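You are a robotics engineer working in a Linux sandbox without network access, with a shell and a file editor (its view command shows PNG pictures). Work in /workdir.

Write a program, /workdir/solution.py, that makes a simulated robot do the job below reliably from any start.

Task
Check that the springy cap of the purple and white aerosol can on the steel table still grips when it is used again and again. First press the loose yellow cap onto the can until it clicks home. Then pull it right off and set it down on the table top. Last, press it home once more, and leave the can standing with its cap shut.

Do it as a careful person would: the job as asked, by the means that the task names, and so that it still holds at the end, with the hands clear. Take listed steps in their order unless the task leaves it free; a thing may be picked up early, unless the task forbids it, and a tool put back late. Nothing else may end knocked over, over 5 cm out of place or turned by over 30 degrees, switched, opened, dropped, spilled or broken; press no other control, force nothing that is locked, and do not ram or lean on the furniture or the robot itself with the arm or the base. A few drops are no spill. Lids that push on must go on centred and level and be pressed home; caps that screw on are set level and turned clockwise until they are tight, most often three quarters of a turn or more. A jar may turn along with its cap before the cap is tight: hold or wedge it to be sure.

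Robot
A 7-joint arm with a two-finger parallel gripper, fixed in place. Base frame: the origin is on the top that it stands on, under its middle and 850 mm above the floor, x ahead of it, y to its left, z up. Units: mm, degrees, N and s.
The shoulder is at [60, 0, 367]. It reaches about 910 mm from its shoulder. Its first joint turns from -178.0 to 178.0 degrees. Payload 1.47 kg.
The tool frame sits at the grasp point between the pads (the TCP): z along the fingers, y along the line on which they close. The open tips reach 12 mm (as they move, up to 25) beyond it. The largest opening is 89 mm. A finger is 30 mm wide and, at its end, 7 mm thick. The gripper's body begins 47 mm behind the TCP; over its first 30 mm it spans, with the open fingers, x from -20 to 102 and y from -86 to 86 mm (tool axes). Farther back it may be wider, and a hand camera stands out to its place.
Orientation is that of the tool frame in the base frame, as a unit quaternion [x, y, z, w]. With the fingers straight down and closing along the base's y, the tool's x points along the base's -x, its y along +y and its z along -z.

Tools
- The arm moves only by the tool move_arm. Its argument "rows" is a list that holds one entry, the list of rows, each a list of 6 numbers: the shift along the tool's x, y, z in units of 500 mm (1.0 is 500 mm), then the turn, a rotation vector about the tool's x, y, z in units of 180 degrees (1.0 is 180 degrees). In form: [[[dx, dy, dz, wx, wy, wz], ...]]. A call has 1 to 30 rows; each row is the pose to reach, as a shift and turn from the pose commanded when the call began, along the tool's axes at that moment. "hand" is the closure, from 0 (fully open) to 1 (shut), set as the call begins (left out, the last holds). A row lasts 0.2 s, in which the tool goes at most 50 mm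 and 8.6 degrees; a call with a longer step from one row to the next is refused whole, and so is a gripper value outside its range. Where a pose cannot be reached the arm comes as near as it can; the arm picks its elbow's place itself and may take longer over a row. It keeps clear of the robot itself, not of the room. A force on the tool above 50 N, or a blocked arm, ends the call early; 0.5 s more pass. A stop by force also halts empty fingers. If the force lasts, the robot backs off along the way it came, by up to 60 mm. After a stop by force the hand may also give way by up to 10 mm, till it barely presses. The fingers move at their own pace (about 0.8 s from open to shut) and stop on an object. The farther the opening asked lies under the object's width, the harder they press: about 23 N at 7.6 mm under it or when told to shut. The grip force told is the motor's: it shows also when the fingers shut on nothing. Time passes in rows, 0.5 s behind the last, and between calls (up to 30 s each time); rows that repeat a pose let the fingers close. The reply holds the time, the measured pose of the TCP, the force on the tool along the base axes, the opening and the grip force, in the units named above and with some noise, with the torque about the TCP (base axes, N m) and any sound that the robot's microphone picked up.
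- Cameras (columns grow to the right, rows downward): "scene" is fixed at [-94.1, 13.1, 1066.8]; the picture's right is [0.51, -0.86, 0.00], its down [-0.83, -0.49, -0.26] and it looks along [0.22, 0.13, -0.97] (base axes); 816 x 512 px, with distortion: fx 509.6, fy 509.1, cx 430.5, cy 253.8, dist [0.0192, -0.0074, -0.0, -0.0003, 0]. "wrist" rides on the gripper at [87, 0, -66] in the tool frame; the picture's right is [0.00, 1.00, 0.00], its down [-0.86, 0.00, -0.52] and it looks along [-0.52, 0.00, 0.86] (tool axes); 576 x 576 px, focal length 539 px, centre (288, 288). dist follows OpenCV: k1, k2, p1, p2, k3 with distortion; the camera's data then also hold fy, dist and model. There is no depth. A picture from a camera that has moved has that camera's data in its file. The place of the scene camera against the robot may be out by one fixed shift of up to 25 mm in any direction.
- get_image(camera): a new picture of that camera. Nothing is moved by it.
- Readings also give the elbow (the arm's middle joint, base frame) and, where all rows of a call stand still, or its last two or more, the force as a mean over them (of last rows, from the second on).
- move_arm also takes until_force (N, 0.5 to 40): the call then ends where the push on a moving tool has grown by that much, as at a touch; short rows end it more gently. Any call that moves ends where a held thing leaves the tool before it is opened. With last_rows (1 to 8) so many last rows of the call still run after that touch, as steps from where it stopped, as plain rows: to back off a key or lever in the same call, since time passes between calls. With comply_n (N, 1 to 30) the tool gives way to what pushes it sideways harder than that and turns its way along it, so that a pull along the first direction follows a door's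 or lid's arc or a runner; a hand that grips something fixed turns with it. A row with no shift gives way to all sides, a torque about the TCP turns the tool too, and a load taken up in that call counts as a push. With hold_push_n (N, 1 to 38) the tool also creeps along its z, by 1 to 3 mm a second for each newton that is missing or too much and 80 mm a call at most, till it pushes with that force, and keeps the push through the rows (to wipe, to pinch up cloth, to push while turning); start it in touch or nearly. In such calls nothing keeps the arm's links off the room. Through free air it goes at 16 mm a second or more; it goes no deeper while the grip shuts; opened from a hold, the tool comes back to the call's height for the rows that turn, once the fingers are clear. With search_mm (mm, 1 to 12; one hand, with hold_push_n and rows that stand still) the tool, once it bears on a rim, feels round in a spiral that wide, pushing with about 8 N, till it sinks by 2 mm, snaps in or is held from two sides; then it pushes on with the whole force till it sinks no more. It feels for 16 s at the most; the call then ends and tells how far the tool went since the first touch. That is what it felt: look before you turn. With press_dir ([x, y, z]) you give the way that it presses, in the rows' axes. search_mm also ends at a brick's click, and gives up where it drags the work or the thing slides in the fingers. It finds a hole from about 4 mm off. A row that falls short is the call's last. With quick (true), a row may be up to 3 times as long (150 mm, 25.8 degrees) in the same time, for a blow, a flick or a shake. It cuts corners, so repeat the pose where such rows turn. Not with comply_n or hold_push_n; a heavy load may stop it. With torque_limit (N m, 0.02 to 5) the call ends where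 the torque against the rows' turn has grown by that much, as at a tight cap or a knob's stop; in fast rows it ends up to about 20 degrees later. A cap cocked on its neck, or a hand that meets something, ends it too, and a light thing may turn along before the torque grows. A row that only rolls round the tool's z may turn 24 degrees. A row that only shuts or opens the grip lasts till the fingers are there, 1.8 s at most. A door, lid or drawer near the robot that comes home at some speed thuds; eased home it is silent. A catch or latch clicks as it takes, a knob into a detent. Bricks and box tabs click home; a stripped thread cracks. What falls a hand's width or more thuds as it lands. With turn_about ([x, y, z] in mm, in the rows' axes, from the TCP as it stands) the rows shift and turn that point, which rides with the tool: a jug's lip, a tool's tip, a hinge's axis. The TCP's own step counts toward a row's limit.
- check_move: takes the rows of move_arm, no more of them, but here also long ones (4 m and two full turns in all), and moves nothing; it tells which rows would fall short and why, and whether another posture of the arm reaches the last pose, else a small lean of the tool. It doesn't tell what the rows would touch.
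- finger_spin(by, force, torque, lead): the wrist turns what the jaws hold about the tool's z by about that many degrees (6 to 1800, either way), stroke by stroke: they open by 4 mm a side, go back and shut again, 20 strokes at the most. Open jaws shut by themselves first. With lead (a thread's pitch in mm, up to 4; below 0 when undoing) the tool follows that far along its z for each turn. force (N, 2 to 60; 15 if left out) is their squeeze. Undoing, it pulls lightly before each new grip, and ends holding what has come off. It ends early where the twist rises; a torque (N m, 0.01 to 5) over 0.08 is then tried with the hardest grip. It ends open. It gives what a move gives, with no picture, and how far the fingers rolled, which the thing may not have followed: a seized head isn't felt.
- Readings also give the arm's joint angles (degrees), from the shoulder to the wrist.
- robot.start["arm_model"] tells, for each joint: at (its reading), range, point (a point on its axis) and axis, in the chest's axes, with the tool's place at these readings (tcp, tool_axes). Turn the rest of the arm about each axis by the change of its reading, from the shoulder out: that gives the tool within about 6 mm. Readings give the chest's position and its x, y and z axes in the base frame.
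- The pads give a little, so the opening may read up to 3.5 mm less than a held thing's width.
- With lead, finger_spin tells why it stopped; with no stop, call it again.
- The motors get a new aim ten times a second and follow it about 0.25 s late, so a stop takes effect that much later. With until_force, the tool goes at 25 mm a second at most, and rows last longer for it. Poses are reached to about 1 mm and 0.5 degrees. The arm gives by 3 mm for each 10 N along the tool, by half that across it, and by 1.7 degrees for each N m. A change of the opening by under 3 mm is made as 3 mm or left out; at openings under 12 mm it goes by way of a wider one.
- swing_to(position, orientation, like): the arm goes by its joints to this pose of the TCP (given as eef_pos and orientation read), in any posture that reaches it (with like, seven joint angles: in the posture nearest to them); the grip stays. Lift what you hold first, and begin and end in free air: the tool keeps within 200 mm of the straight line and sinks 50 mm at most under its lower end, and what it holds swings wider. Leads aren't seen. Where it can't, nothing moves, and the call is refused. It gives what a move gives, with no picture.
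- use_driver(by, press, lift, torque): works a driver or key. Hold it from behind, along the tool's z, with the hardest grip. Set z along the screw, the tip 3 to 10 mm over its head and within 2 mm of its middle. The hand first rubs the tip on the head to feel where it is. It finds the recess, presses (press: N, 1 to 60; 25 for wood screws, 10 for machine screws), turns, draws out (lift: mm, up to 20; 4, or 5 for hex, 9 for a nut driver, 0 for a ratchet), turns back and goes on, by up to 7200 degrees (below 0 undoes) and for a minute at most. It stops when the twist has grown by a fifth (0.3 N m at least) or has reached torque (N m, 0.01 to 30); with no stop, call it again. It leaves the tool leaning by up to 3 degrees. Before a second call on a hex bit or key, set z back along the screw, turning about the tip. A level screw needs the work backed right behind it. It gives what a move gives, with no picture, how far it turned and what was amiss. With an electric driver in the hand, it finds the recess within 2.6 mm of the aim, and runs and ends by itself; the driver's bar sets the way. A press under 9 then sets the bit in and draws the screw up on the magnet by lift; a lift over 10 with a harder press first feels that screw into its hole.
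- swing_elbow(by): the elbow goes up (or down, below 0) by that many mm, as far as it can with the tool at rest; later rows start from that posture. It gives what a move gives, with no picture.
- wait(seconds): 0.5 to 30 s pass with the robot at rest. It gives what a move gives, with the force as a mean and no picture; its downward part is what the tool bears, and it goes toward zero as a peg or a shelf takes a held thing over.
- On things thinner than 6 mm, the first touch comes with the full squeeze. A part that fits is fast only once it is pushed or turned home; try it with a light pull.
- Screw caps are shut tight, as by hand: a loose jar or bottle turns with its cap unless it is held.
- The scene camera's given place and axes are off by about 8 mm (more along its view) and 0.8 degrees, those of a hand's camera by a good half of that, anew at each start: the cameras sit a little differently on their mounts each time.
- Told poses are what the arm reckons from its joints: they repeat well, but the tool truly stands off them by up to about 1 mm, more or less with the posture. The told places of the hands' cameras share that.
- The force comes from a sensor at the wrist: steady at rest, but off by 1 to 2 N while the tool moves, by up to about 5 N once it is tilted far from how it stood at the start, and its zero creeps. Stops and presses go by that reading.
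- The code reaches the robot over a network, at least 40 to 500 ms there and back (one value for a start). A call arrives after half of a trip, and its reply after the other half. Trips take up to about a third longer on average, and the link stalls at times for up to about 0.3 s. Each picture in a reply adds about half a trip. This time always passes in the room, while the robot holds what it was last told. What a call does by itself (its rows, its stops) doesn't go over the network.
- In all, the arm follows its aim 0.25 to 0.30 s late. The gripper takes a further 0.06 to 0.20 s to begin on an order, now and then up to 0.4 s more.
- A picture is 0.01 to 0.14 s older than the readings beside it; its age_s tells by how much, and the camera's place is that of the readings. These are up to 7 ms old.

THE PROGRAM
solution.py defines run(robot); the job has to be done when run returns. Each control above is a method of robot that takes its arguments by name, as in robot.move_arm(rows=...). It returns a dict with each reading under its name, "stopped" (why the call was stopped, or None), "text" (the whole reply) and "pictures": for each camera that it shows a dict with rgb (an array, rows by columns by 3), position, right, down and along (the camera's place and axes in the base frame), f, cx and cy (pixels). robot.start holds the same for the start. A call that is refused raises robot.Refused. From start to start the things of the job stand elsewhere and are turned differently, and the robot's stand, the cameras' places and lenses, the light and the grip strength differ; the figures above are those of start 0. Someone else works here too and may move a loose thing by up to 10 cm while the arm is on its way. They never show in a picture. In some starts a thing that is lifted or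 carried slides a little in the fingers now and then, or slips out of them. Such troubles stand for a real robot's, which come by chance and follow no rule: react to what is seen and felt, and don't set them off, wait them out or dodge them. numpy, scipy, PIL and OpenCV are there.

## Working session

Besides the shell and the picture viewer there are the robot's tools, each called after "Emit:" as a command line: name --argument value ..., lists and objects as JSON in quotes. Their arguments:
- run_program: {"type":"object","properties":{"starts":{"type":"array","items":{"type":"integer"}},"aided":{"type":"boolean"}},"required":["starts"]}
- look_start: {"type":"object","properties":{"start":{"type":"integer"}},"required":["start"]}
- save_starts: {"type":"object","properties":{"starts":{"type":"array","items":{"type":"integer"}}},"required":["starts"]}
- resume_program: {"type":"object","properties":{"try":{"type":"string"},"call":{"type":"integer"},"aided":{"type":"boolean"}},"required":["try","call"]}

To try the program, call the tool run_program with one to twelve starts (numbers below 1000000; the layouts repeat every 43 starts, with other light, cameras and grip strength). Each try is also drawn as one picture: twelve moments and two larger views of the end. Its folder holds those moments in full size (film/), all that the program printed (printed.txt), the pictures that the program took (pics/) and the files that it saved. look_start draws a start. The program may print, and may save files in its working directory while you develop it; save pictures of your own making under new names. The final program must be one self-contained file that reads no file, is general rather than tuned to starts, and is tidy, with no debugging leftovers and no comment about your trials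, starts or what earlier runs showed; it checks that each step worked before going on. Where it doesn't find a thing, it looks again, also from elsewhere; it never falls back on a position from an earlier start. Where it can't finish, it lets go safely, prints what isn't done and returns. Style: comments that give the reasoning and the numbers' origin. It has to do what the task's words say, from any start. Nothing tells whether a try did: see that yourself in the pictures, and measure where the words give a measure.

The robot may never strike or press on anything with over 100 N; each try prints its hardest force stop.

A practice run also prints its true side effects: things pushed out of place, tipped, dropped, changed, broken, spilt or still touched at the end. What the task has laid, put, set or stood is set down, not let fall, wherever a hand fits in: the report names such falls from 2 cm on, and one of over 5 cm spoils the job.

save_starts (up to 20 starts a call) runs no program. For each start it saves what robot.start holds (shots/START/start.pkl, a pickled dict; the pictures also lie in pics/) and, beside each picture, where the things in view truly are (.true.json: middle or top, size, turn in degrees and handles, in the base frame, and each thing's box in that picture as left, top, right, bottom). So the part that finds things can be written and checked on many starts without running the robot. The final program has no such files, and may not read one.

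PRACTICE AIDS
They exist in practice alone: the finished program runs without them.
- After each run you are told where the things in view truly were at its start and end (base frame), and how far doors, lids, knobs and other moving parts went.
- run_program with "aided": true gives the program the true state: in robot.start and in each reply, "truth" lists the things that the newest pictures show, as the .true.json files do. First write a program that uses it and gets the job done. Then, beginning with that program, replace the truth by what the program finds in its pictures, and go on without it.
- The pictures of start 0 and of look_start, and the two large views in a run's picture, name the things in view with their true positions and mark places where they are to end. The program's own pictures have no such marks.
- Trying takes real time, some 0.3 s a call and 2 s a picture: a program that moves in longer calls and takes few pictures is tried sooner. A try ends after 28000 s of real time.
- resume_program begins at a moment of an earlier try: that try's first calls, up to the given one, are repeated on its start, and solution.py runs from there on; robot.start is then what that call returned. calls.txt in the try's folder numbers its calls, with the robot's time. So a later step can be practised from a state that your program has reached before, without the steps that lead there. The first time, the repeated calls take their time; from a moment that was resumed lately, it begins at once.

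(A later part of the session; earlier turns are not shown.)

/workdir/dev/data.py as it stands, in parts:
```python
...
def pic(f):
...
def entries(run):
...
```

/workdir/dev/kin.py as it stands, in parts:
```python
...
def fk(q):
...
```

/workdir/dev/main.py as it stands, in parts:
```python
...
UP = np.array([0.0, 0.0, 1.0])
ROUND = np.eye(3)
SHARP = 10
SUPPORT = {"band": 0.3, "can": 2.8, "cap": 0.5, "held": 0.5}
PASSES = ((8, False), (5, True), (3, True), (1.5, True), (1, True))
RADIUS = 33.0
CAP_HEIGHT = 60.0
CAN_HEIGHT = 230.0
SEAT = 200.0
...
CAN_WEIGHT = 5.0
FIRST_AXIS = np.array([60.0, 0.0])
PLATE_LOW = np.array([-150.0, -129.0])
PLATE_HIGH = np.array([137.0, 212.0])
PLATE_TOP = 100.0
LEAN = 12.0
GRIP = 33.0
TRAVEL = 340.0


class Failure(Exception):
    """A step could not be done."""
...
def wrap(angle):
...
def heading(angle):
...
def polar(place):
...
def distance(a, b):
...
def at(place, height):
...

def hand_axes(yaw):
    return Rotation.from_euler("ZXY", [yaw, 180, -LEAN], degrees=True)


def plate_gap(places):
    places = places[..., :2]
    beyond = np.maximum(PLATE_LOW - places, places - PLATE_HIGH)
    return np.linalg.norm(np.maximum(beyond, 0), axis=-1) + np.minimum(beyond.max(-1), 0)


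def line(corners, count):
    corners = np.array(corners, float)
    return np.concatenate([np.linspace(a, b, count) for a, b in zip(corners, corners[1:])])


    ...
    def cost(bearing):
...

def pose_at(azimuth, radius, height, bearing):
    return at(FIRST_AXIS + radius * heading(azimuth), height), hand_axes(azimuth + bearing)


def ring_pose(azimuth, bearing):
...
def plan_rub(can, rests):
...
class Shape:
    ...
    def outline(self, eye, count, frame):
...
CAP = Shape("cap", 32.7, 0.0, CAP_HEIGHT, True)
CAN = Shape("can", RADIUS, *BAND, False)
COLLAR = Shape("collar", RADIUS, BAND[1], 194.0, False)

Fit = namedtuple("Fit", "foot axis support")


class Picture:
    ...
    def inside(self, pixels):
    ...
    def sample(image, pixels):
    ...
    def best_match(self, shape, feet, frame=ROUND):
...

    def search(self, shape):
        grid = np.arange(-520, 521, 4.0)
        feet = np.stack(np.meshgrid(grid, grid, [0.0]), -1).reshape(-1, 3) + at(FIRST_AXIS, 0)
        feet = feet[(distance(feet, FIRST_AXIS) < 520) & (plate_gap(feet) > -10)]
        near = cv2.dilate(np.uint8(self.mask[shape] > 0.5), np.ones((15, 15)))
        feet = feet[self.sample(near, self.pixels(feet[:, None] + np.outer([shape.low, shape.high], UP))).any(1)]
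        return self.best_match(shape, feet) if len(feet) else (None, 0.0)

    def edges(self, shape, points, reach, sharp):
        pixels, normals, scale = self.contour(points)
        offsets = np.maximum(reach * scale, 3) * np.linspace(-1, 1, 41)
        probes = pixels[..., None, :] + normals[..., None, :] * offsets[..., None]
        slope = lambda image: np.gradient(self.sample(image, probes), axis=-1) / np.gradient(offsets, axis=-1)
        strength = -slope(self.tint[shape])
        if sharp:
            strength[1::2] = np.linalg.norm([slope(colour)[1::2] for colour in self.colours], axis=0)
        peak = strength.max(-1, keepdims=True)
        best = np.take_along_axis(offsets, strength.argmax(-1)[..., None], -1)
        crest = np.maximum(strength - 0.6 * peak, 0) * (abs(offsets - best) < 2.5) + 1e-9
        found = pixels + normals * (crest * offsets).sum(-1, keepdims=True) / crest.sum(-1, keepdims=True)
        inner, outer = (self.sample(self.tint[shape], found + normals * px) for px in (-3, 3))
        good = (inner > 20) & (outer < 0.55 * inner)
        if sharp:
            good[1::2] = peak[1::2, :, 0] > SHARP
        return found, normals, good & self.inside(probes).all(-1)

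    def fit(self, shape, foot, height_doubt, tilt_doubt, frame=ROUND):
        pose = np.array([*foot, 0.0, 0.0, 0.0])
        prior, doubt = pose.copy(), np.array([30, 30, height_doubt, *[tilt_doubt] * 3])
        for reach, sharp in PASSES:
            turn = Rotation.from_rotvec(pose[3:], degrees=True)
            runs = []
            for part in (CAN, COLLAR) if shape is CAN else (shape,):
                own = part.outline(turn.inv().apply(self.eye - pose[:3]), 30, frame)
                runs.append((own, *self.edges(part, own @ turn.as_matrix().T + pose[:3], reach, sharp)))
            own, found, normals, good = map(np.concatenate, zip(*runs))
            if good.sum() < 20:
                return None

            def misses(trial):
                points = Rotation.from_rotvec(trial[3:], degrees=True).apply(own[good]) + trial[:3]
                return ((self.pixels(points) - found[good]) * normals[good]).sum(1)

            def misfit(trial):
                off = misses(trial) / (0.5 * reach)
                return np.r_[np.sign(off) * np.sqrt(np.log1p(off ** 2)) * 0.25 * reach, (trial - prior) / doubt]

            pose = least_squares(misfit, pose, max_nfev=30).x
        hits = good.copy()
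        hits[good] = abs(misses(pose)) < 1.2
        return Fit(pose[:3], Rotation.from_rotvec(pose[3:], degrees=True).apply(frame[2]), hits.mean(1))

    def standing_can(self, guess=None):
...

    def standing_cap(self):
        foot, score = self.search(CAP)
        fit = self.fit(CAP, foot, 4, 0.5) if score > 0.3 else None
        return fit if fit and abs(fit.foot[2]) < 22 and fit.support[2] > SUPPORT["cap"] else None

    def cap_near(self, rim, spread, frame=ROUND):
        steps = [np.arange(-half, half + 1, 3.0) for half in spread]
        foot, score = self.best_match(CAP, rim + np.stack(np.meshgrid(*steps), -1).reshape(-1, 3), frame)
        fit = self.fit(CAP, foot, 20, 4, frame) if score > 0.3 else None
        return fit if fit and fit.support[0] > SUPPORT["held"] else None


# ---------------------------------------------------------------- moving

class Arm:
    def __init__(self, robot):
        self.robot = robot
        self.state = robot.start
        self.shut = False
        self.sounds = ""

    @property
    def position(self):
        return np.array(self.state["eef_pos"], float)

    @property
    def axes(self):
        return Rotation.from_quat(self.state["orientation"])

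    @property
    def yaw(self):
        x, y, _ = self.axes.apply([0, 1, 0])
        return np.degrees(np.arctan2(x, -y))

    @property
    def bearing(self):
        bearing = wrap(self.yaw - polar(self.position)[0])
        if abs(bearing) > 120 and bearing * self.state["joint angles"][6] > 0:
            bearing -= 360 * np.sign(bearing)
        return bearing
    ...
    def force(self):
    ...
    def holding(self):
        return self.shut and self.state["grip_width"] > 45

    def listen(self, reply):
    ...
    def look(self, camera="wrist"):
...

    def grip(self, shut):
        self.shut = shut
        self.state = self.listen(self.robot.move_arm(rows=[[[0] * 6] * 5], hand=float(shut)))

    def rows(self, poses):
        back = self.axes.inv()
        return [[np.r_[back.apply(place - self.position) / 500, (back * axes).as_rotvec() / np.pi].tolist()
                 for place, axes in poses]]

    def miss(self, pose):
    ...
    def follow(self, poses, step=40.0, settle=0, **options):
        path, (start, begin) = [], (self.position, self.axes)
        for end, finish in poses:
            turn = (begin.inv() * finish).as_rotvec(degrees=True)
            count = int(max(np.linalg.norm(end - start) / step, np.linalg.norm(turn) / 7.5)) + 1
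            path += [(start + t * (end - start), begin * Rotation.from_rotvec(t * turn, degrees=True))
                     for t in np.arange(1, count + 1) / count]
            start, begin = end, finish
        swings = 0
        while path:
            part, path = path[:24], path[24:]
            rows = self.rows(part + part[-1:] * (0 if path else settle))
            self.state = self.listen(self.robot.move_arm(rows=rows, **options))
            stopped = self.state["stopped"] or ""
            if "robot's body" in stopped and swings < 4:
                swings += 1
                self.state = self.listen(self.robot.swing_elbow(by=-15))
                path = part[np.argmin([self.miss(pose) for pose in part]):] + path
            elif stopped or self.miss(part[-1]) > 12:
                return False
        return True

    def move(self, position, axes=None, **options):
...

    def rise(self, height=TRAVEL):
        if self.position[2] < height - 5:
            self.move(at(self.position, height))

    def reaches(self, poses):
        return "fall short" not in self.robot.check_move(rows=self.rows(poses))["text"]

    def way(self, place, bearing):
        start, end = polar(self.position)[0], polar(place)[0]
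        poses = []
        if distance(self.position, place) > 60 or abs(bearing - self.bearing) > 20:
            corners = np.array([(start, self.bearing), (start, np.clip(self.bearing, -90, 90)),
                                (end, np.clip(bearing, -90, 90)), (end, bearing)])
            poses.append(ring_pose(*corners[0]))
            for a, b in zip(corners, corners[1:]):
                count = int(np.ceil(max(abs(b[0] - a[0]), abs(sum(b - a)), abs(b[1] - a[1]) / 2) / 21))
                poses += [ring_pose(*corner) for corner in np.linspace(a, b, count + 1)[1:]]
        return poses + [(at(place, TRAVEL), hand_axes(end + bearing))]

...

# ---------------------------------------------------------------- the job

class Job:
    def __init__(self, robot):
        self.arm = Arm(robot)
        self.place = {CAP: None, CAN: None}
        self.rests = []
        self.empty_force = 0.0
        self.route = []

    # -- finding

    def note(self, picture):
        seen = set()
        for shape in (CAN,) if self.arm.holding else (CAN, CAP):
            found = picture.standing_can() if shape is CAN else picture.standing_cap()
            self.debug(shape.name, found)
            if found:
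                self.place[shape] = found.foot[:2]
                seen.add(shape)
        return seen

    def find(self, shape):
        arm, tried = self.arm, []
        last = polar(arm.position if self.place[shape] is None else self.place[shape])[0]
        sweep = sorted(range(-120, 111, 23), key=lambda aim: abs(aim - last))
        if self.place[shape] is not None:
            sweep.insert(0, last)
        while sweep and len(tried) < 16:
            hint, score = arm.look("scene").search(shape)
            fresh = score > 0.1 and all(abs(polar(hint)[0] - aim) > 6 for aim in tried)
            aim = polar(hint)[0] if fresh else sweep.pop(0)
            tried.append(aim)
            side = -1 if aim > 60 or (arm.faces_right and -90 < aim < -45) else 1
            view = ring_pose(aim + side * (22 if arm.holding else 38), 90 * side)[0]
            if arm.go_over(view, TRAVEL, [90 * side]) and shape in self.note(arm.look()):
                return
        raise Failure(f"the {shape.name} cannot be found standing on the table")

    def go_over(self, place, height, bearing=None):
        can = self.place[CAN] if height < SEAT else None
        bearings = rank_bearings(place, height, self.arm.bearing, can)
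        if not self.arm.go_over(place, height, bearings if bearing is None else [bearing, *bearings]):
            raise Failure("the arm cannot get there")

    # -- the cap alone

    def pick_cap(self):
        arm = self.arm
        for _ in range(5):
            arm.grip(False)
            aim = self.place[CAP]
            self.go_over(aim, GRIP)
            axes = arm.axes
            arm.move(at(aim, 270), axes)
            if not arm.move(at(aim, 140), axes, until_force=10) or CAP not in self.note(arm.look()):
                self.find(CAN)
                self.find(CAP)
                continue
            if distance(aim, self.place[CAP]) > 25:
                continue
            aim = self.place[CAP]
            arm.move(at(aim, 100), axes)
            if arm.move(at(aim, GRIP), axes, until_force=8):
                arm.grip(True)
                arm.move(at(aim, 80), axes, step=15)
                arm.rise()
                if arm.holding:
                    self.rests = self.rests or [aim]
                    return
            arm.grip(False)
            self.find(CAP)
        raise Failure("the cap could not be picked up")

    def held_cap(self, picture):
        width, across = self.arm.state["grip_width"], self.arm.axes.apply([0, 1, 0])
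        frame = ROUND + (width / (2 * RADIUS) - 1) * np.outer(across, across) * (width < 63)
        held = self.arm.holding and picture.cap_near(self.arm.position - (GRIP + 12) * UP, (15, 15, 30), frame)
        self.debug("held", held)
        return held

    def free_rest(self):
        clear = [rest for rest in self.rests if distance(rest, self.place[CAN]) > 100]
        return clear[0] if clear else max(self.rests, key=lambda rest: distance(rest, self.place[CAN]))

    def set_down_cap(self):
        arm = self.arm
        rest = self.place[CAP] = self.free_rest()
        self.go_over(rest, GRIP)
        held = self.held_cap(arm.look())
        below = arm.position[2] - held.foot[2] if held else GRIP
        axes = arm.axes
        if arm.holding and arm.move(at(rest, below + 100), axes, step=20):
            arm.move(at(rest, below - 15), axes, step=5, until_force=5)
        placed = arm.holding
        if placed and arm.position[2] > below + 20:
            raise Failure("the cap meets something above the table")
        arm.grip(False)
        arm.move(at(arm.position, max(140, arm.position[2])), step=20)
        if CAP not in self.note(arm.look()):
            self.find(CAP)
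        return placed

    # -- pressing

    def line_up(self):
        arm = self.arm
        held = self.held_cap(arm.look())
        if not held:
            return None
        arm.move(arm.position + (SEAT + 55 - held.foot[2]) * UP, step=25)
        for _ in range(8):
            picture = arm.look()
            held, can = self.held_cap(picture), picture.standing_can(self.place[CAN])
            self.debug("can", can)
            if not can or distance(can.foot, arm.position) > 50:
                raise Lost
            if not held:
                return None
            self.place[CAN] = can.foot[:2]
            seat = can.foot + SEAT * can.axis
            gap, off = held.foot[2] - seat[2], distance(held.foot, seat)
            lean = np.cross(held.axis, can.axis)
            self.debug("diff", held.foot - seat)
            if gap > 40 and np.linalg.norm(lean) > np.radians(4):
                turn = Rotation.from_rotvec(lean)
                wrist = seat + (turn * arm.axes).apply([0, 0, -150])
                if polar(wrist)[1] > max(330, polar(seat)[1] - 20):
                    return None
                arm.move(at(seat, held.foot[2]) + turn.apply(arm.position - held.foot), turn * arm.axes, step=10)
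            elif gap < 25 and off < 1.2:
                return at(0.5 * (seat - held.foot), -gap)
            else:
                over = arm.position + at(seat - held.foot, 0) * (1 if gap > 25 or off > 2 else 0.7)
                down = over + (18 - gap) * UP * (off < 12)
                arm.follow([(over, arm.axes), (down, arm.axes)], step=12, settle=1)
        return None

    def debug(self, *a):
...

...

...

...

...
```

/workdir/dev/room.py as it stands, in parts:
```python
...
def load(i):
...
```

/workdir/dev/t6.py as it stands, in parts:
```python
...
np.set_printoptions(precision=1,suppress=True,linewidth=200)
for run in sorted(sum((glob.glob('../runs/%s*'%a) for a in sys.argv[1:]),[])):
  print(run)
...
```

```bash
cd /workdir/dev; python - <<'E'
import re
s=open('main.py').read()
a=s.index('def hand_axes(yaw):');b=s.index('def plate_gap')
s=s[:a]+'''def hand_axes(yaw, lean=LEAN):
    return Rotation.from_euler("ZXY", [yaw, 180, -lean], degrees=True)


'''+s[b:]
s=s.replace('''GRIP = 33.0
TRAVEL = 340.0
''','''TIPPED = -55.0
GRIP = 33.0
TRAVEL = 320.0

OPEN = 89.0
LIGHT = 60.0
FIRM = 55.0
''')
a=s.index('def line(corners');b=s.index('def pose_at')
s=s[:a]+'''def floor_under(places):
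    return PLATE_TOP * (plate_gap(places) < 0)


def clear_of_plate(place):
    away = place - np.clip(place, PLATE_LOW, PLATE_HIGH)
    return place + away * max(0, (RADIUS + 18) / np.linalg.norm(away) - 1)


def line(corners, count):
    corners = np.array(corners, float)
    return np.concatenate([np.linspace(a, b, count) for a, b in zip(corners, corners[1:])])


HAND = np.concatenate([
    line([(-20, -86, -47), (20, -86, -47), (102, -45, -47), (102, 45, -47),
          (20, 86, -47), (-20, 86, -47), (-20, -86, -47)], 12),
    line([(-15, -55, 15), (15, -55, 15)], 3), line([(-15, 55, 15), (15, 55, 15)], 3),
    line([(-40, -50, -300), (-40, -50, -110), (-40, 50, -110), (-40, 50, -300)], 8)])


def bearing_cost(tcp, bearing, can=None, lean=LEAN):
    axes = hand_axes(polar(tcp)[0] + bearing, lean)
    hand = axes.apply(HAND) + tcp
    gaps = [25.0, *plate_gap(hand[hand[:, 2] < max(PLATE_TOP + 10, 0) * (plate_gap(tcp) > 0)])]
    if can is not None and distance(can, tcp) > RADIUS:
        gaps += [*(distance(hand[hand[:, 2] < CAN_HEIGHT + 40], can) - RADIUS)]
    wrist = polar(tcp + axes.apply([0, 0, -247]))[1] - 76
    reach = distance(hand, FIRST_AXIS).max()
    return (8 * (25 - min(gaps)) + 3 * max(0, (170 if tcp[2] < 150 else 125) - wrist)
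            + max(0, reach - 320) + 0.15 * abs(bearing))


def best_bearings(cost, choices=range(-180, 181, 5)):
    costs = {bearing: cost(bearing) for bearing in choices}
    ranked = []
    for bearing in sorted(costs, key=costs.get):
        if costs[bearing] < min(costs.values()) + 120 and all(abs(bearing - other) >= 20 for other in ranked):
            ranked.append(bearing)
    return ranked[:4]


'''+s[b:]
s=s.replace("max(PLATE_TOP + 10, 0) * (plate_gap(tcp) > 0)","(PLATE_TOP + 10) * (plate_gap(tcp) > 0)")
# ---- seeing
s=s.replace('''Fit = namedtuple("Fit", "foot axis support")
''','''

class Fit(namedtuple("Fit", "foot axis support")):
    @property
    def middle(self):
        return self.foot + CAP_HEIGHT / 2 * self.axis

    @property
    def lying(self):
        return abs(self.axis[2]) < 0.5

    @property
    def yaw(self):
        return np.degrees(np.arctan2(self.axis[1], self.axis[0]))


def grid_around(point, spread, step):
    steps = [np.arange(-half, half + 1, step) for half in spread]
    return point + np.stack(np.meshgrid(*steps), -1).reshape(-1, 3)
''').replace('194.0, False)\n\n\n\nclass','194.0, False)\n\n\nclass')
a=s.index('    def search(self');b=s.index('    def edges(self')
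s=s[:a]+'''    def search(self, shape):
        feet = grid_around(at(FIRST_AXIS, 0), (520, 520, 0), 4.0)
        feet[:, 2] = floor_under(feet)
        feet = feet[(distance(feet, FIRST_AXIS) < 520) & ((feet[:, 2] == 0) | (shape is CAP))]
        near = cv2.dilate(np.uint8(self.mask[shape] > 0.5), np.ones((15, 15)))
        feet = feet[self.sample(near, self.pixels(feet[:, None] + np.outer([shape.low, shape.high], UP))).any(1)]
        return self.best_match(shape, feet) if len(feet) else (None, 0.0)

'''+s[b:]
s=s.replace("np.array([30, 30, height_doubt, *[tilt_doubt] * 3])","np.array([30, 30, height_doubt, tilt_doubt, tilt_doubt, 20])")
a=s.index('    def standing_cap(self');b=s.index('# ---------------------------------------------------------------- moving')
s=s[:a]+'''    def cap_near(self, rim, spread, frame=ROUND):
        foot, score = self.best_match(CAP, grid_around(rim, spread, 3.0), frame)
        fit = self.fit(CAP, foot, 20, 4, frame) if score > 0.3 else None
        return fit if fit and fit.support.sum() > SUPPORT["held"] else None

    def loose_cap(self):
        foot, score = self.search(CAP)
        if score < 0.2:
            return None
        fits = [self.fit(CAP, foot, 4, 0.5)]
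        if not fits[0] or fits[0].support.sum() < 2.8:
            matches = []
            for yaw in range(0, 180, 15):
                frame = Rotation.from_euler("yz", [90, yaw], degrees=True).as_matrix().T
                feet = grid_around(foot + RADIUS * UP - CAP_HEIGHT / 2 * frame[2], (40, 40, 0), 4.0)
                matches.append((*self.best_match(CAP, feet, frame), frame))
            fits += [self.fit(CAP, start, 4, 0.5, frame) for start, _, frame in sorted(matches, key=lambda m: -m[1])[:3]]
        fits = [fit for fit in fits if fit and abs(fit.middle[2] - floor_under(fit.middle) - 31) < 22]
        best = max(fits, key=lambda fit: fit.support.sum() - 0.3 * fit.lying, default=None)
        return self.by_its_ends(best) if best and best.support.sum() > SUPPORT["cap"] else None

    def by_its_ends(self, cap):
        toward = cap.axis * np.sign(cap.axis @ (self.eye - cap.middle))
        across = np.linalg.svd(toward[None])[2][1:]
        rays = heading(np.arange(0, 360, 15)).T @ across
        radii = np.array([20, 23, 26, 29.5, 30.5, 31.5, 32.5])[:, None, None]
        pixels = self.pixels(cap.middle + CAP_HEIGHT / 2 * toward + radii * rays)
        light = self.sample(self.colours[1], pixels)[:, self.inside(pixels).all(0)]
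        self.ratio = np.median(light[:3].mean(0) / light[3:].max(0)) if light.size else 1
        axis = -toward if self.ratio < 0.8 else toward
        return Fit(cap.middle - CAP_HEIGHT / 2 * axis, axis, cap.support)


'''+s[b:]
s=s.replace('"cap": 0.5, "held": 0.5','"cap": 1.6, "held": 1.5')
# ---- moving
a=s.index('    def grip(self, shut)');b=s.index('    def rows(self')
s=s[:a]+'''    def grip(self, opening):
        self.state = self.listen(self.robot.move_arm(rows=[[[0] * 6] * 4], hand=1 - opening / OPEN))
        self.shut = opening < OPEN

'''+s[b:]
s=s.replace('''return self.shut and self.state["grip_width"] > 45''','''return self.shut and self.state["grip_width"] > 45 and self.state["grasp_force"] > 1''')
s=s.replace('''            elif stopped or self.miss(part[-1]) > 12:
                return False''','''            elif stopped or self.miss(part[-1]) > 12:
                return False''')
a=s.index('    def way(self');b=s.index('# ---------------------------------------------------------------- the job')
s=s[:a]+'''    def posture(self, pose, right, guess):
        model = self.model
        joints = list(zip(model["at"], np.array(model["point"]), np.array(model["axis"])))

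        def misfit(angles):
            tcp, axes = np.array(model["tcp"]), Rotation.from_matrix(np.transpose(model["tool_axes"]))
            for angle, (rest, point, axis) in zip(angles[::-1], joints[::-1]):
                turn = Rotation.from_rotvec(axis * (angle - rest), degrees=True)
                tcp, axes = turn.apply(tcp - point) + point, turn * axes
            return np.r_[tcp + self.chest - pose[0], 3 * (axes.inv() * pose[1]).as_rotvec(degrees=True), 0.05 * angles[2]]

        low, high = np.transpose(model["range"]) + [[20], [-20]]
        low[0], high[0] = (low[0], -82) if right else (-8, high[0])
        high[3] += 10
        return least_squares(misfit, np.clip(guess, low + 1, high - 1), bounds=(low, high), xtol=1e-4).x

    def swing(self, azimuth, bearing, right, high=False):
        pose = pose_at(azimuth, 125, 695, bearing) if high else ring_pose(azimuth, bearing)
        like = self.posture(pose, right, [azimuth, -40, 0, 130, 0, 100, -bearing])
        try:
            self.state = self.listen(self.robot.swing_to(
                position=pose[0].tolist(), orientation=pose[1].as_quat().tolist(), like=like.tolist()))
        except self.robot.Refused:
            return False
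        return not self.state["stopped"] and self.miss(pose) < 12

    def draw_in(self):
        poses = [(at(self.position, max(self.position[2], TRAVEL)), self.axes)]
        ring = ring_pose(polar(self.position)[0], self.bearing)
        if polar(self.position)[1] > polar(ring[0])[1] + 25:
            poses.append(ring)
        if self.miss(poses[-1]) > 10:
            self.follow(poses)

    def swing_round(self, azimuth, bearing, right):
        held = self.holding
        self.draw_in()
        legs = [(azimuth, bearing, right)]
        if right != self.faces_right:
            legs[:0] = [(-90 if side else 0, 0, side, True) for side in (not right, right)]
        return all(self.holding == held and self.swing(*leg) for leg in legs)

    def side_for(self, places):
        right = self.faces_right
        for azimuth, _ in map(polar, places[::-1]):
            right = azimuth < -90 or (right and azimuth < -28)
        return right

    def go_over(self, tcp, hover, bearings, lean=LEAN, later=()):
        held, azimuth = self.holding, polar(tcp)[0]
        right = self.side_for([tcp, *later])
        tries = [(side, bearing) for side in (right, not right) for bearing in bearings]
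        if right == self.faces_right and distance(self.position, tcp) < 60 and abs(bearings[0] - self.bearing) < 25:
            tries.insert(0, (None, bearings[0]))
        for side, bearing in tries:
            if side is not None and not self.swing_round(azimuth, bearing, side):
                if self.holding != held:
                    return False
                continue
            top = max(hover, self.position[2] if side is None else TRAVEL)
            way = [(at(self.position, top), self.axes), (at(tcp, top), hand_axes(azimuth + bearing))]
            down = [(at(tcp, top + t * (tcp[2] - top)), hand_axes(azimuth + bearing, LEAN + t * (lean - LEAN)))
                    for t in (1 / 3, 2 / 3, 1)]
            if self.reaches(way + down) and self.follow(way + [(at(tcp, hover), way[1][1])]):
                return True
            if self.holding != held:
                return False
        return False


'''+s[b:]
s=s.replace('''        self.state = robot.start
''','''        self.state = robot.start
        self.model = robot.start["arm_model"]
        self.chest = np.array(robot.start["chest position"], float)
''')
open('main.py','w').write(s)
E
python - <<'E'
import pickle
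d=pickle.load(open('/workdir/shots/0/start.pkl','rb'));print(list(d))
E
cat > /workdir/dev/t9.py <<'E'
from main import *
from kin import fk
import pickle,time
np.set_printoptions(precision=0,suppress=True,linewidth=200)
class R: start=pickle.load(open('/workdir/shots/18/start.pkl','rb'))
A=Arm(R)
def P(az,b,right,high=False):
    pose=pose_at(az,125,695,b) if high else ring_pose(az,b)
    q=A.posture(pose,right,[az,-40,0,130,0,100,-b]);p,Rm,_=fk(q)
    return q,np.linalg.norm(p-pose[0])+np.degrees((Rotation.from_matrix(Rm).inv()*pose[1]).magnitude())
if __name__=='__main__':
  t=time.time();n=0
  for right,azs in((False,(-100,-60,0,90)),(True,(-120,-60,-30))):
    for az in azs:
        print(right,az,*['%s%.0f'%P(az,b,right) for b in(-170,-90,0,90,170)]);n+=5
  print((time.time()-t)/n)
  def sweep(q0,q1):
    out=[]
    for t in np.linspace(0,1,7):
        p,Rm,pts=fk(q0+t*(q1-q0));H=HAND@Rm.T+p;out.append('z%.0f r%.0f H%.0f t%.0f|'%(p[2],polar(p)[1],distance(H,FIRST_AXIS).max(),np.degrees(np.arccos(-Rm[2,2]))))
    print(*out)
  hb=P(0,0,False,True)[0];ha=P(-90,0,True,True)[0];print(hb,ha)
  for a in((60,90,False),(0,0,False),(-80,90,False),(-80,-90,False)):sweep(P(*a)[0],hb)
  for a in((-30,90,True),(-110,-90,True)):sweep(P(*a)[0],ha)
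  for a,b in(((60,90,False),(30,-160,False)),((0,40,False),(-85,0,False)),((-31,0,True),(-96,-40,True)),((-80,90,False),(-80,-90,False))):sweep(P(*a)[0],P(*b)[0])
E
cd /workdir/dev; python t9.py
```

```text
['stopped', 'text', 'time', 'eef_pos', 'orientation', 'force', 'moment', 'grip_width', 'grasp_force', 'joint angles', 'elbow', 'chest position', 'chest axes', 'pictures', 'arm_model']
False -100 [   3.   94. -138.  158.   57.  106.  112.]0 [ -8. -96. -46. 145. -47. 118. 155.]34 [ -8. -96. -46. 148. -40. 124.  73.]8 [ -8. -90. -42. 152. -50. 122. -19.]0 [  -8.  -96.  -42.  153.  -59.  118. -102.]14
False -60 [ -8. -41. -57. 140. -14.  75. 155.]90 [ -8. -81. -44. 157. -34.  91. 127.]0 [ -8. -66. -37. 154. -26.  97.  37.]0 [ -8. -62. -29. 157. -34.  91. -48.]0 [  -8.  -75.  -36.  161.  -44.   83. -128.]0
False 0 [ -8. -60.   2. 165.   9.  63. 155.]9 [ -8. -54.  -4. 160.   9.  77.  78.]0 [ -0. -51.   0. 156.   0.  87.  -0.]0 [ 13. -54.  -0. 159. -12.  77. -75.]0 [  17.  -61.  -12.  164.  -16.   65. -155.]0
False 90 [ 73. -61.  12. 164.  16.  65. 155.]0 [ 78. -54.   0. 159.  12.  77.  75.]0 [ 90. -51.   0. 156.   0.  87.   0.]0 [103. -54.   0. 159. -12.  77. -74.]1 [ 107.  -61.  -12.  164.  -16.   65. -155.]1
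True -120 [-137.  -61.   12.  164.   16.   65.  155.]0 [-133.  -54.    0.  159.   12.   77.   75.]0 [-120.  -51.    0.  156.    0.   87.   -0.]0 [-108.  -54.   -0.  159.  -12.   77.  -75.]0 [-103.  -61.  -12.  164.  -16.   65. -155.]0
True -60 [-82. -62.  17. 164.  21.  67. 151.]0 [-82. -54.   7. 159.  18.  79.  68.]0 [-82. -53.  17. 156.  11.  88. -15.]0 [ -82.  -61.   27.  159.   12.   77. -100.]0 [ -82.  -52.   33.  156.   10.   66. -155.]45
True -30 [-82. -75.  36. 161.  44.  83. 128.]0 [-82. -62.  28. 157.  34.  91.  48.]0 [-82. -66.  37. 154.  26.  97. -37.]0 [ -82.  -81.   44.  157.   34.   91. -127.]0 [ -82.  -41.   57.  140.   14.   75. -155.]90
0.020478085109165736
[  0. -26.  -0.  71.  -0. 148.  -0.] [-90. -26.   0.  71.  -0. 148.  -0.]
z320 r215 H302 t12| z395 r222 H312 t11| z468 r219 H322 t10| z535 r207 H320 t9| z597 r187 H304 t10| z651 r159 H276 t11| z695 r125 H239 t12|
z320 r180 H293 t12| z395 r194 H307 t12| z468 r198 H311 t12| z536 r192 H305 t12| z597 r177 H290 t12| z651 r155 H268 t12| z695 r125 H239 t12|
z320 r215 H302 t12| z398 r220 H310 t13| z477 r208 H299 t13| z549 r182 H286 t12| z610 r152 H266 t11| z659 r130 H248 t11| z695 r125 H239 t12|
z322 r218 H306 t11| z393 r223 H322 t7| z475 r211 H324 t4| z553 r180 H293 t3| z619 r139 H250 t5| z666 r114 H226 t8| z695 r125 H239 t12|
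z320 r215 H302 t12| z392 r223 H319 t7| z472 r215 H325 t4| z548 r191 H305 t4| z611 r159 H273 t5| z660 r134 H248 t8| z695 r125 H239 t12|
z320 r215 H303 t12| z395 r222 H312 t11| z468 r219 H322 t10| z535 r207 H320 t9| z597 r187 H304 t10| z651 r159 H277 t11| z695 r125 H239 t12|
z320 r215 H302 t12| z317 r219 H324 t9| z316 r223 H328 t6| z316 r228 H334 t5| z316 r234 H317 t6| z318 r241 H319 t9| z320 r248 H297 t12|
z320 r188 H303 t12| z339 r179 H295 t10| z352 r172 H287 t7| z356 r168 H283 t6| z352 r169 H283 t6| z339 r173 H288 t8| z320 r180 H293 t12|
z320 r180 H293 t12| z327 r180 H294 t10| z332 r180 H296 t9| z334 r181 H298 t9| z332 r183 H300 t9| z327 r185 H302 t11| z320 r188 H303 t12|
z320 r215 H302 t12| z320 r216 H314 t8| z321 r216 H328 t5| z321 r216 H322 t1| z322 r217 H329 t3| z322 r217 H316 t7| z322 r218 H306 t11|
```

```bash
cd /workdir/dev; python - <<'E'
s=open('main.py').read()
s=s.replace('''        return least_squares(misfit, np.clip(guess, low + 1, high - 1), bounds=(low, high), xtol=1e-4).x
''','''        found = least_squares(misfit, np.clip(guess, low + 1, high - 1), bounds=(low, high), xtol=1e-4)
        return found.x if np.linalg.norm(found.fun) < 15 else None
''')
s=s.replace('''0, 100, -bearing])
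        try:''','''0, 100, -bearing])
        if like is None:
            return False
        try:''')
a=s.index('class Job:')
s=s[:a]+'''class Job:
    def __init__(self, robot):
        self.arm = Arm(robot)
        self.can = None
        self.cap = None
        self.rests = []
        self.route = []
        self.can_bearing = None
        self.empty_force = 0.0

    def debug(self, *a):
        pass

    # -- finding

    def cap_on_can(self, picture, can):
        seat = can.foot + SEAT * can.axis
        cap = picture.cap_near(seat, (6, 6, 12))
        self.debug("seated", cap)
        if cap:
            self.debug("diff", cap.foot - seat)
        return cap if cap and cap.support.sum() > 2.2 and np.linalg.norm(cap.foot - seat) < 20 else None

    def note(self, guess=None):
        picture = self.arm.look()
        can, cap = picture.standing_can(guess), None
        self.debug("can", can)
        if can:
            self.can = can.foot[:2]
        if not self.arm.holding:
            cap = can and self.cap_on_can(picture, can)
            cap = picture.by_its_ends(cap) if cap else picture.loose_cap()
            self.cap = cap or self.cap
            self.debug("cap %.2f" % getattr(picture, "ratio", 0), cap)
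        return {CAN: can, CAP: cap}

    def find(self, shape):
        arm, tried = self.arm, []
        known = self.can if shape is CAN else self.cap and self.cap.middle
        last = polar(arm.position if known is None else known)[0]
        sweep = sorted(range(-120, 111, 23), key=lambda aim: abs(aim - last))
        if known is not None:
            sweep.insert(0, last)
        while sweep and len(tried) < 16:
            hint, score = arm.look("scene").search(shape)
            fresh = score > 0.1 and all(abs(polar(hint)[0] - aim) > 6 for aim in tried)
            aim = polar(hint)[0] if fresh else sweep.pop(0)
            tried.append(aim)
            side = -1 if aim > 60 or (arm.faces_right and -90 < aim < -45) else 1
            view = ring_pose(aim + side * (22 if arm.holding else 38), 90 * side)[0]
            if arm.swing_round(polar(view)[0], 90 * side, arm.side_for([view])) and self.note()[shape]:
                return
        raise Failure(f"the {shape.name} cannot be found")

    def go_over(self, tcp, hover, bearings, **options):
        held = self.arm.holding
        if not self.arm.go_over(tcp, hover, bearings, **options) and held == self.arm.holding:
            raise Failure("the arm cannot get there")

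    def go_over_can(self, hover):
        tcp = at(self.can, SEAT + GRIP)
        bearings = best_bearings(lambda bearing: bearing_cost(tcp, bearing) + 0.05 * abs(bearing - self.arm.bearing))
        self.go_over(tcp, hover, bearings if self.can_bearing is None else [self.can_bearing, *bearings])

    # -- the cap alone

    def cap_bearings(self, cap):
        tcp = cap.middle + (GRIP - CAP_HEIGHT / 2) * UP
        cost = lambda bearing: bearing_cost(tcp, bearing, self.can) + 0.05 * abs(bearing - self.arm.bearing)
        if not cap.lying:
            return best_bearings(cost)
        detour = {wrap(cap.yaw - polar(tcp)[0] + turn): extra for turn, extra in ((0, 0), (180, 80), (90, 140), (-90, 140))}
        return best_bearings(lambda bearing: cost(bearing) + detour[bearing], detour)

    def grasp_cap(self):
        arm = self.arm
        for _ in range(6):
            if arm.shut:
                arm.grip(OPEN)
            aim = self.cap
            floor = SEAT if aim.middle[2] > SEAT else floor_under(aim.middle)
            hover = min(floor + 140, TRAVEL)
            self.go_over(at(aim.middle, floor + GRIP), max(hover, 270), self.cap_bearings(aim), later=[self.can])
            cap = arm.move(at(aim.middle, hover), until_force=10) and self.note()[CAP]
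            if not cap:
                self.find(CAN)
                self.find(CAP)
                continue
            yaw = arm.yaw
            if cap.lying:
                quarters = round(wrap(yaw - cap.yaw) / 90)
                yaw = cap.yaw + 90 * quarters
            if (np.linalg.norm(cap.middle - aim.middle) > 25 or cap.lying != aim.lying or abs(wrap(yaw - arm.yaw)) > 20
                    or cap.lying and abs(wrap(self.cap_bearings(cap)[0] - arm.bearing)) > 45 and cap.axis @ aim.axis < 0):
                continue
            by_ends = cap.lying and quarters % 2
            tcp = at(cap.middle, floor + GRIP + 18 * by_ends)
            arm.move(at(tcp, floor + 100), hand_axes(yaw))
            if arm.move(tcp, hand_axes(yaw), until_force=8):
                arm.grip(LIGHT - 6 * by_ends)
                if arm.move(tcp + 45 * UP, step=20) and arm.holding:
                    self.rests = self.rests or [clear_of_plate(tcp[:2])]
                    return cap
            arm.grip(OPEN)
            self.find(CAP)
        raise Failure("the cap could not be picked up")

    def pick_cap(self):
        for _ in range(6):
            cap = self.grasp_cap()
            if cap.axis[2] > 0.5:
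                return
            offset = wrap(self.arm.yaw - cap.yaw) if cap.lying else 0
            self.set_down_cap(TIPPED if abs(offset) < 45 else LEAN, offset)
        raise Failure("the cap could not be stood upright")

    def held_cap(self, picture):
        width, across = self.arm.state["grip_width"], self.arm.axes.apply([0, 1, 0])
        frame = ROUND + (width / (2 * RADIUS) - 1) * np.outer(across, across) * (width < 63)
        held = self.arm.holding and picture.cap_near(self.arm.position - (GRIP + 12) * UP, (15, 15, 30), frame)
        self.debug("held", held)
        return held if held and held.support[0] > 0.5 else None

    def free_rest(self):
        clear = [rest for rest in self.rests if distance(rest, self.can) > 100]
        return clear[0] if clear else max(self.rests, key=lambda rest: distance(rest, self.can))

    def set_down_cap(self, lean=LEAN, offset=0):
        arm, tcp = self.arm, at(self.free_rest(), GRIP)
        bearings = best_bearings(lambda bearing: bearing_cost(tcp, bearing, self.can, lean) + 0.1 * abs(bearing - arm.bearing)
                                 + bearing_cost(tcp, wrap(bearing - offset), self.can))
        self.cap = Fit(at(tcp, 0), UP, None)
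        self.go_over(tcp, 270, bearings, lean=lean)
        held = self.held_cap(arm.look()) if lean == LEAN and offset == 0 else None
        tcp = at(tcp, 0) + arm.position - held.foot if held else tcp + 20 * UP
        yaw = arm.yaw
        if arm.holding and arm.move(tcp + 35 * UP, hand_axes(yaw, lean), step=25):
            arm.move(at(tcp, 20), step=5, until_force=4)
        placed = arm.holding
        if placed and arm.position[2] > tcp[2] + 25:
            raise Failure("the cap meets something above the table")
        arm.grip(OPEN)
        back = arm.position + 30 * UP + arm.axes.apply([0, 0, -15])
        arm.follow([(back, arm.axes), (at(tcp, max(140, back[2])), hand_axes(yaw))], step=20)
        if not self.note()[CAP]:
            self.find(CAP)
        return placed and self.cap.axis[2] > 0.5

    # -- pressing

    def line_up(self):
        arm = self.arm
        free = arm.force
        for _ in range(8):
            picture = arm.look()
            held, can = self.held_cap(picture), picture.standing_can(self.can)
            self.debug("can", can)
            if arm.holding and (not can or distance(can.foot, arm.position) > 50):
                raise Lost
            if not held or np.linalg.norm(arm.force - free) > 3:
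                return None
            self.can = can.foot[:2]
            seat = can.foot + SEAT * can.axis
            gap, off = held.foot[2] - seat[2], distance(held.foot, seat)
            lean = np.cross(held.axis, can.axis)
            self.debug("diff", held.foot - seat)
            if gap > 40 and np.linalg.norm(lean) > np.radians(4):
                turn = Rotation.from_rotvec(lean)
                wrist = seat + (turn * arm.axes).apply([0, 0, -150])
                if polar(wrist)[1] > max(330, polar(seat)[1] - 20):
                    return None
                arm.move(at(seat, held.foot[2]) + turn.apply(arm.position - held.foot), turn * arm.axes, step=10)
            elif gap < 25 and off < 1.2:
                return at(0.5 * (seat - held.foot), -gap)
            else:
                over = arm.position + at(seat - held.foot, 0) * (1 if gap > 25 or off > 2 else 0.7)
                down = over + (18 - gap) * UP * (off < 20)
                arm.follow([(over, arm.axes), (down, arm.axes)], step=15, settle=1)
        return None

    def press_cap(self):
        arm = self.arm
        for _ in range(8):
            if not arm.holding:
                self.pick_cap()
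            self.go_over_can(305)
            try:
                way = self.line_up()
            except Lost:
                self.find(CAN)
                continue
            if way is not None:
                arm.sounds, over = "", arm.position + at(way, 0)
                arm.follow([(over, arm.axes), (over + (way[2] - 12) * UP, arm.axes)], step=2, until_force=17,
                           hand=1 - FIRM / OPEN)
                if "snap" in arm.sounds:
                    self.release()
                    return
                arm.move(at(arm.position, TRAVEL), step=20, hand=1 - LIGHT / OPEN)
            elif arm.holding:
                self.set_down_cap()
            if not arm.holding and arm.shut:
                self.release()
                if not self.note(self.can)[CAP]:
                    self.find(CAP)
        raise Failure("the cap did not click home")

    def release(self):
        arm = self.arm
        arm.grip(OPEN)
        arm.follow([(at(arm.position, max(arm.position[2], SEAT + 70)), arm.axes),
                    (at(arm.position, SEAT + 95), hand_axes(arm.yaw))], step=20)

    def shut_can(self):
        picture = self.arm.look()
        can = picture.standing_can(self.can)
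        self.debug("can", can)
        if not can:
            return None
        self.can = can.foot[:2]
        seat, cap = can.foot + SEAT * can.axis, self.cap_on_can(picture, can)
        return seat if cap and distance(cap.foot, seat) < 5 and -7 < cap.foot[2] - seat[2] < 4 else None

    # -- the can by its cap

    def bears_can(self):
        load = self.empty_force - self.arm.force[2]
        if abs(load - CAN_WEIGHT) < 1.2:
            self.empty_force -= 0.5 * (load - CAN_WEIGHT)
        return self.arm.holding and load > 0.6 * CAN_WEIGHT

    def grip_can(self):
        arm = self.arm
        for _ in range(4):
            seat = self.shut_can()
            if seat is None or distance(seat, arm.position) > 30:
                if seat is None:
                    self.find(CAN)
                self.go_over_can(SEAT + 95)
                continue
            axes = hand_axes(arm.yaw)
            arm.move(at(seat, SEAT + 90), axes)
            if arm.move(at(seat, SEAT + GRIP), axes, until_force=8, settle=3):
                self.empty_force = arm.force[2]
                arm.grip(FIRM)
                if arm.holding:
                    return
            self.release()
        raise Failure("the capped can could not be gripped")

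    def lift(self):
        self.arm.move(self.arm.position + 10 * UP, step=2.2, settle=2)

    def carry(self, route):
        arm = self.arm
        height = arm.position[2]
        nearest = np.argmin([distance(place, arm.position) + abs(bearing - arm.bearing) for place, bearing in route])
        for place, bearing in route[nearest:]:
            if not self.bears_can() or not arm.move(at(place, height), hand_axes(polar(place)[0] + bearing), step=13):
                return False
            self.can, self.can_bearing = arm.position[:2], bearing
        return self.bears_can()

    def stand_can(self, force):
        self.arm.move(self.arm.position - 40 * UP, step=2, until_force=force)

    def rub(self, normal):
        arm, inward = self.arm, -at(normal, 0)
        self.stand_can(4)
        axes, start = hand_axes(arm.yaw), arm.position + 4 * UP
        arm.move(start, axes, step=2.2, settle=3)
        free, depth = arm.force, 3.0
        for _ in range(14):
            low = start + depth * inward
            done = arm.follow([(low, axes), (low + 10 * UP, axes)], step=1.3, settle=2)
            if not done or not self.bears_can():
                return
            push = (free - arm.force) @ inward
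            if not arm.follow([(low - 4 * inward + 10 * UP, axes), (low - 4 * inward, axes)], step=6):
                return
            depth += 2 if push < 0.7 else 0.7 if push < 2 else -1.5

    def cap_is_off(self):
        arm = self.arm
        if "pop" not in arm.sounds:
            self.lift()
        return arm.holding and not self.bears_can()

    def pull_cap(self):
        arm = self.arm
        for _ in range(5):
            self.grip_can()
            if not self.route:
                self.rests.append(clear_of_plate(arm.position[:2]))
                via, spot, normal = plan_rub(arm.position[:2], self.rests)
                self.route = self.plan_route(arm.position[:2], via, spot + 7 * normal)
            arm.sounds = ""
            self.lift()
            if self.carry(self.route):
                self.rub(normal)
            if self.cap_is_off():
                arm.move(at(arm.position, SEAT + 105), step=10, hand=1 - LIGHT / OPEN)
                if not self.note(self.can)[CAN]:
                    self.find(CAN)
                return
            if arm.holding:
                arm.move(arm.position + 4 * at(normal, 0))
                self.stand_can(17)
            self.release()
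        raise Failure("the cap did not come off")

    def plan_route(self, home, via, end):
        first = self.arm.bearing
        last = best_bearings(lambda bearing: bearing_cost(at(end, SEAT + GRIP), bearing) + 0.05 * abs(bearing - first))[0]
        lengths = np.cumsum([0, distance(home, via), distance(via, end)]) + [0, 0.01, 0.02]
        count = int(max(lengths[-1] / 25, abs(last - first) / 8)) + 2
        return [(np.array([np.interp(t * lengths[-1], lengths, part) for part in zip(home, via, end)]),
                 first + (last - first) * t * t) for t in np.linspace(0, 1, count)]

    def return_can(self):
        arm = self.arm
        for _ in range(6):
            if distance(self.can, self.route[0][0]) < 15:
                return
            self.grip_can()
            arm.sounds = ""
            self.lift()
            if not self.carry(self.route[::-1]) and self.cap_is_off():
                self.press_cap()
                continue
            if arm.holding:
                self.stand_can(17)
            self.release()
        raise Failure("the can is not back in its place")

    def let_go(self):
        arm = self.arm
        if arm.holding and arm.position[2] > SEAT + 80 and not self.bears_can():
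            self.set_down_cap()
        if arm.holding:
            arm.move(at(arm.position, 10), step=5, until_force=6)
        arm.grip(OPEN)


class Lost(Exception):
    pass


def run(robot):
    job = Job(robot)
    try:
        job.find(CAN)
        if job.cap is None:
            job.find(CAP)
        job.press_cap()
        job.pull_cap()
        for _ in range(3):
            if not job.arm.holding:
                job.arm.grip(OPEN)
                job.find(CAP)
                job.pick_cap()
            if job.set_down_cap():
                break
        job.press_cap()
        job.return_can()
        if job.shut_can() is None:
            raise Failure("the cap does not look shut")
        print("Done")
    except (Failure, robot.Refused) as reason:
        print("Not done:", reason)
        try:
            job.let_go()
        except (Failure, robot.Refused) as reason:
            print("Could not let go:", reason)
    job.arm.draw_in()
'''
s=s.replace('''    def rise(self, height=TRAVEL):
        if self.position[2] < height - 5:
            self.move(at(self.position, height))

''','')
open('main.py','w').write(s)
E
cat > t8.py <<'E'
# fit statistics on logged pictures
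import sys,glob
from data import *
from main import *
from multiprocessing import Pool
np.set_printoptions(precision=1,suppress=True,linewidth=200)
def one(a):
    run,e=a;P=Picture(pic(e['file']));w=e['w'];T=e['truth'];t=T.get('lid')
    if w<80 or t and t['centre'][2]>150:return []
    f=P.loose_cap()
    return [(run,e['n'],e['where'].split('/')[-2:][0][:4],t and t['tilt'],f and round(np.degrees(np.arccos(f.axis[2]))),f and round(float(f.support.sum()),1),f and t and round(float(distance(f.middle,np.array(t['centre']))),1),f and round(float(P.ratio),2),f and f.lying and round(f.yaw))]
if __name__=='__main__':
    J=[(run.split('/')[-1].replace('start',''),e) for run in sorted(sum((glob.glob('../runs/%s*'%a) for a in sys.argv[1:]),[])) for e in entries(run) if e['cam']=='wrist' and e['truth']]
    R=sum(Pool().map(one,J),[])
    ok=[r for r in R if r[3]==0 and r[4] is not None and r[4]<10 and r[6]<16]
    print(len(ok),'upright: support',np.percentile([r[5] for r in ok],[0,5,50]),'ratio',np.percentile([r[7] for r in ok],[0,5,50,100]).round(2).tolist())
    for r in R:
        if r not in ok and (r[3] is not None or r[4] is not None):print(*r)
E
time python t8.py 038 039 045 046
```

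```text
54 upright: support [1.7 1.8 2.7] ratio [0.87, 0.95, 0.98, 1.11]
038_1 7 find None 0 1.9 None 0.99 False
039_2 9 find 0 None None None None None
039_22 3 find 0 None None None None None
039_22 10 pick 0 None None None None None
039_3 3 find 0 None None None None None
039_3 90 find 90 90 3.0 11.6 0.4 85
039_3 95 pick 90 90 2.9 12.4 0.95 84
039_3 102 pick 90 90 2.9 11.6 0.94 -96
039_3 139 pick 0 None None None None None
039_3 143 find 0 None None None None None
045_27 27 find 180 180 3.0 3.7 0.47 False
045_27 33 pick 180 180 2.5 5.6 0.38 False
045_27 69 set_ 180 180 2.9 6.7 0.32 False
045_27 76 pick 180 180 2.9 6.9 0.31 False
045_35 14 pick 0 None None None None None
046_18 105 set_ 0 None None None None None
046_3 4 find 0 None None None None None
real	0m24.774s
user	0m40.675s
sys	0m2.382s
```

```bash
cd /workdir/dev; cat > t10.py <<'E'
import sys
from data import *
from main import *
import main
np.set_printoptions(precision=1,suppress=True,linewidth=200)
out=[]
for a in sys.argv[1:]:
    run,ns=a.split(':');run=glob.glob('../runs/'+run.replace('_','_start'))[0]
    for e in entries(run):
        if str(e['n']) in ns.split(','):
            d=pic(e['file']);P=Picture(d);foot,sc=P.search(CAP);f=P.fit(CAP,foot,4,.5) if sc>0 else None;g=P.loose_cap()
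            print(a,e['n'],e['truth'].get('lid',{}).get('centre'),foot,round(sc,2),f,'|',g)
            im=d['rgb'][...,::-1].copy()
            for h,c in((f,(255,0,0)),(g,(0,0,255))):
                if h:
                    fr=np.linalg.svd(h.axis[None])[2][[1,2,0]];fr[2]=h.axis;fr[1]=np.cross(fr[2],fr[0])
                    for p in P.pixels(CAP.outline(P.eye-h.foot,20,fr)+h.foot).reshape(-1,2):cv2.circle(im,tuple(int(x) for x in p),1,c,-1)
            out.append(cv2.resize(np.hstack([im,cv2.cvtColor(np.uint8(P.mask[CAP]*255),cv2.COLOR_GRAY2BGR)]),(800,400)))
if len(out)%2:out.append(0*out[0])
cv2.imwrite('m.jpg',np.vstack([np.hstack(out[i:i+2]) for i in range(0,len(out),2)]))
E
python t10.py 039_22:10 039_3:139 045_35:14 046_18:105 046_3:4 039_2:9
```

```text
039_22:10 10 [230.0, 100.0, 30.0] [228. 100.   0.] 0.9 Fit(foot=array([234.4, 104.1,   5.9]), axis=array([0., 0., 1.]), support=array([0. , 0.4, 1. , 0.2])) | None
039_3:139 139 [288.0, 94.0, 30.0] [416. 120.   0.] 0.0 None | None
045_35:14 14 [304.0, -92.0, 30.0] [300. -92.   0.] 0.49 Fit(foot=array([298. , -94.6,  -0.8]), axis=array([0., 0., 1.]), support=array([0. , 0. , 0.7, 0.4])) | None
046_18:105 105 [282.0, 3.0, 30.0] [284.  12.   0.] 0.5 Fit(foot=array([283.1,   5.6,  -0.8]), axis=array([0., 0., 1.]), support=array([0. , 0.4, 0.9, 0. ])) | None
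046_3:4 4 [127.0, 269.0, 30.0] [140. 256.   0.] 0.37 None | None
039_2:9 9 [92.0, 304.0, 30.0] [348. 136.   0.] 0.01 None | None
```

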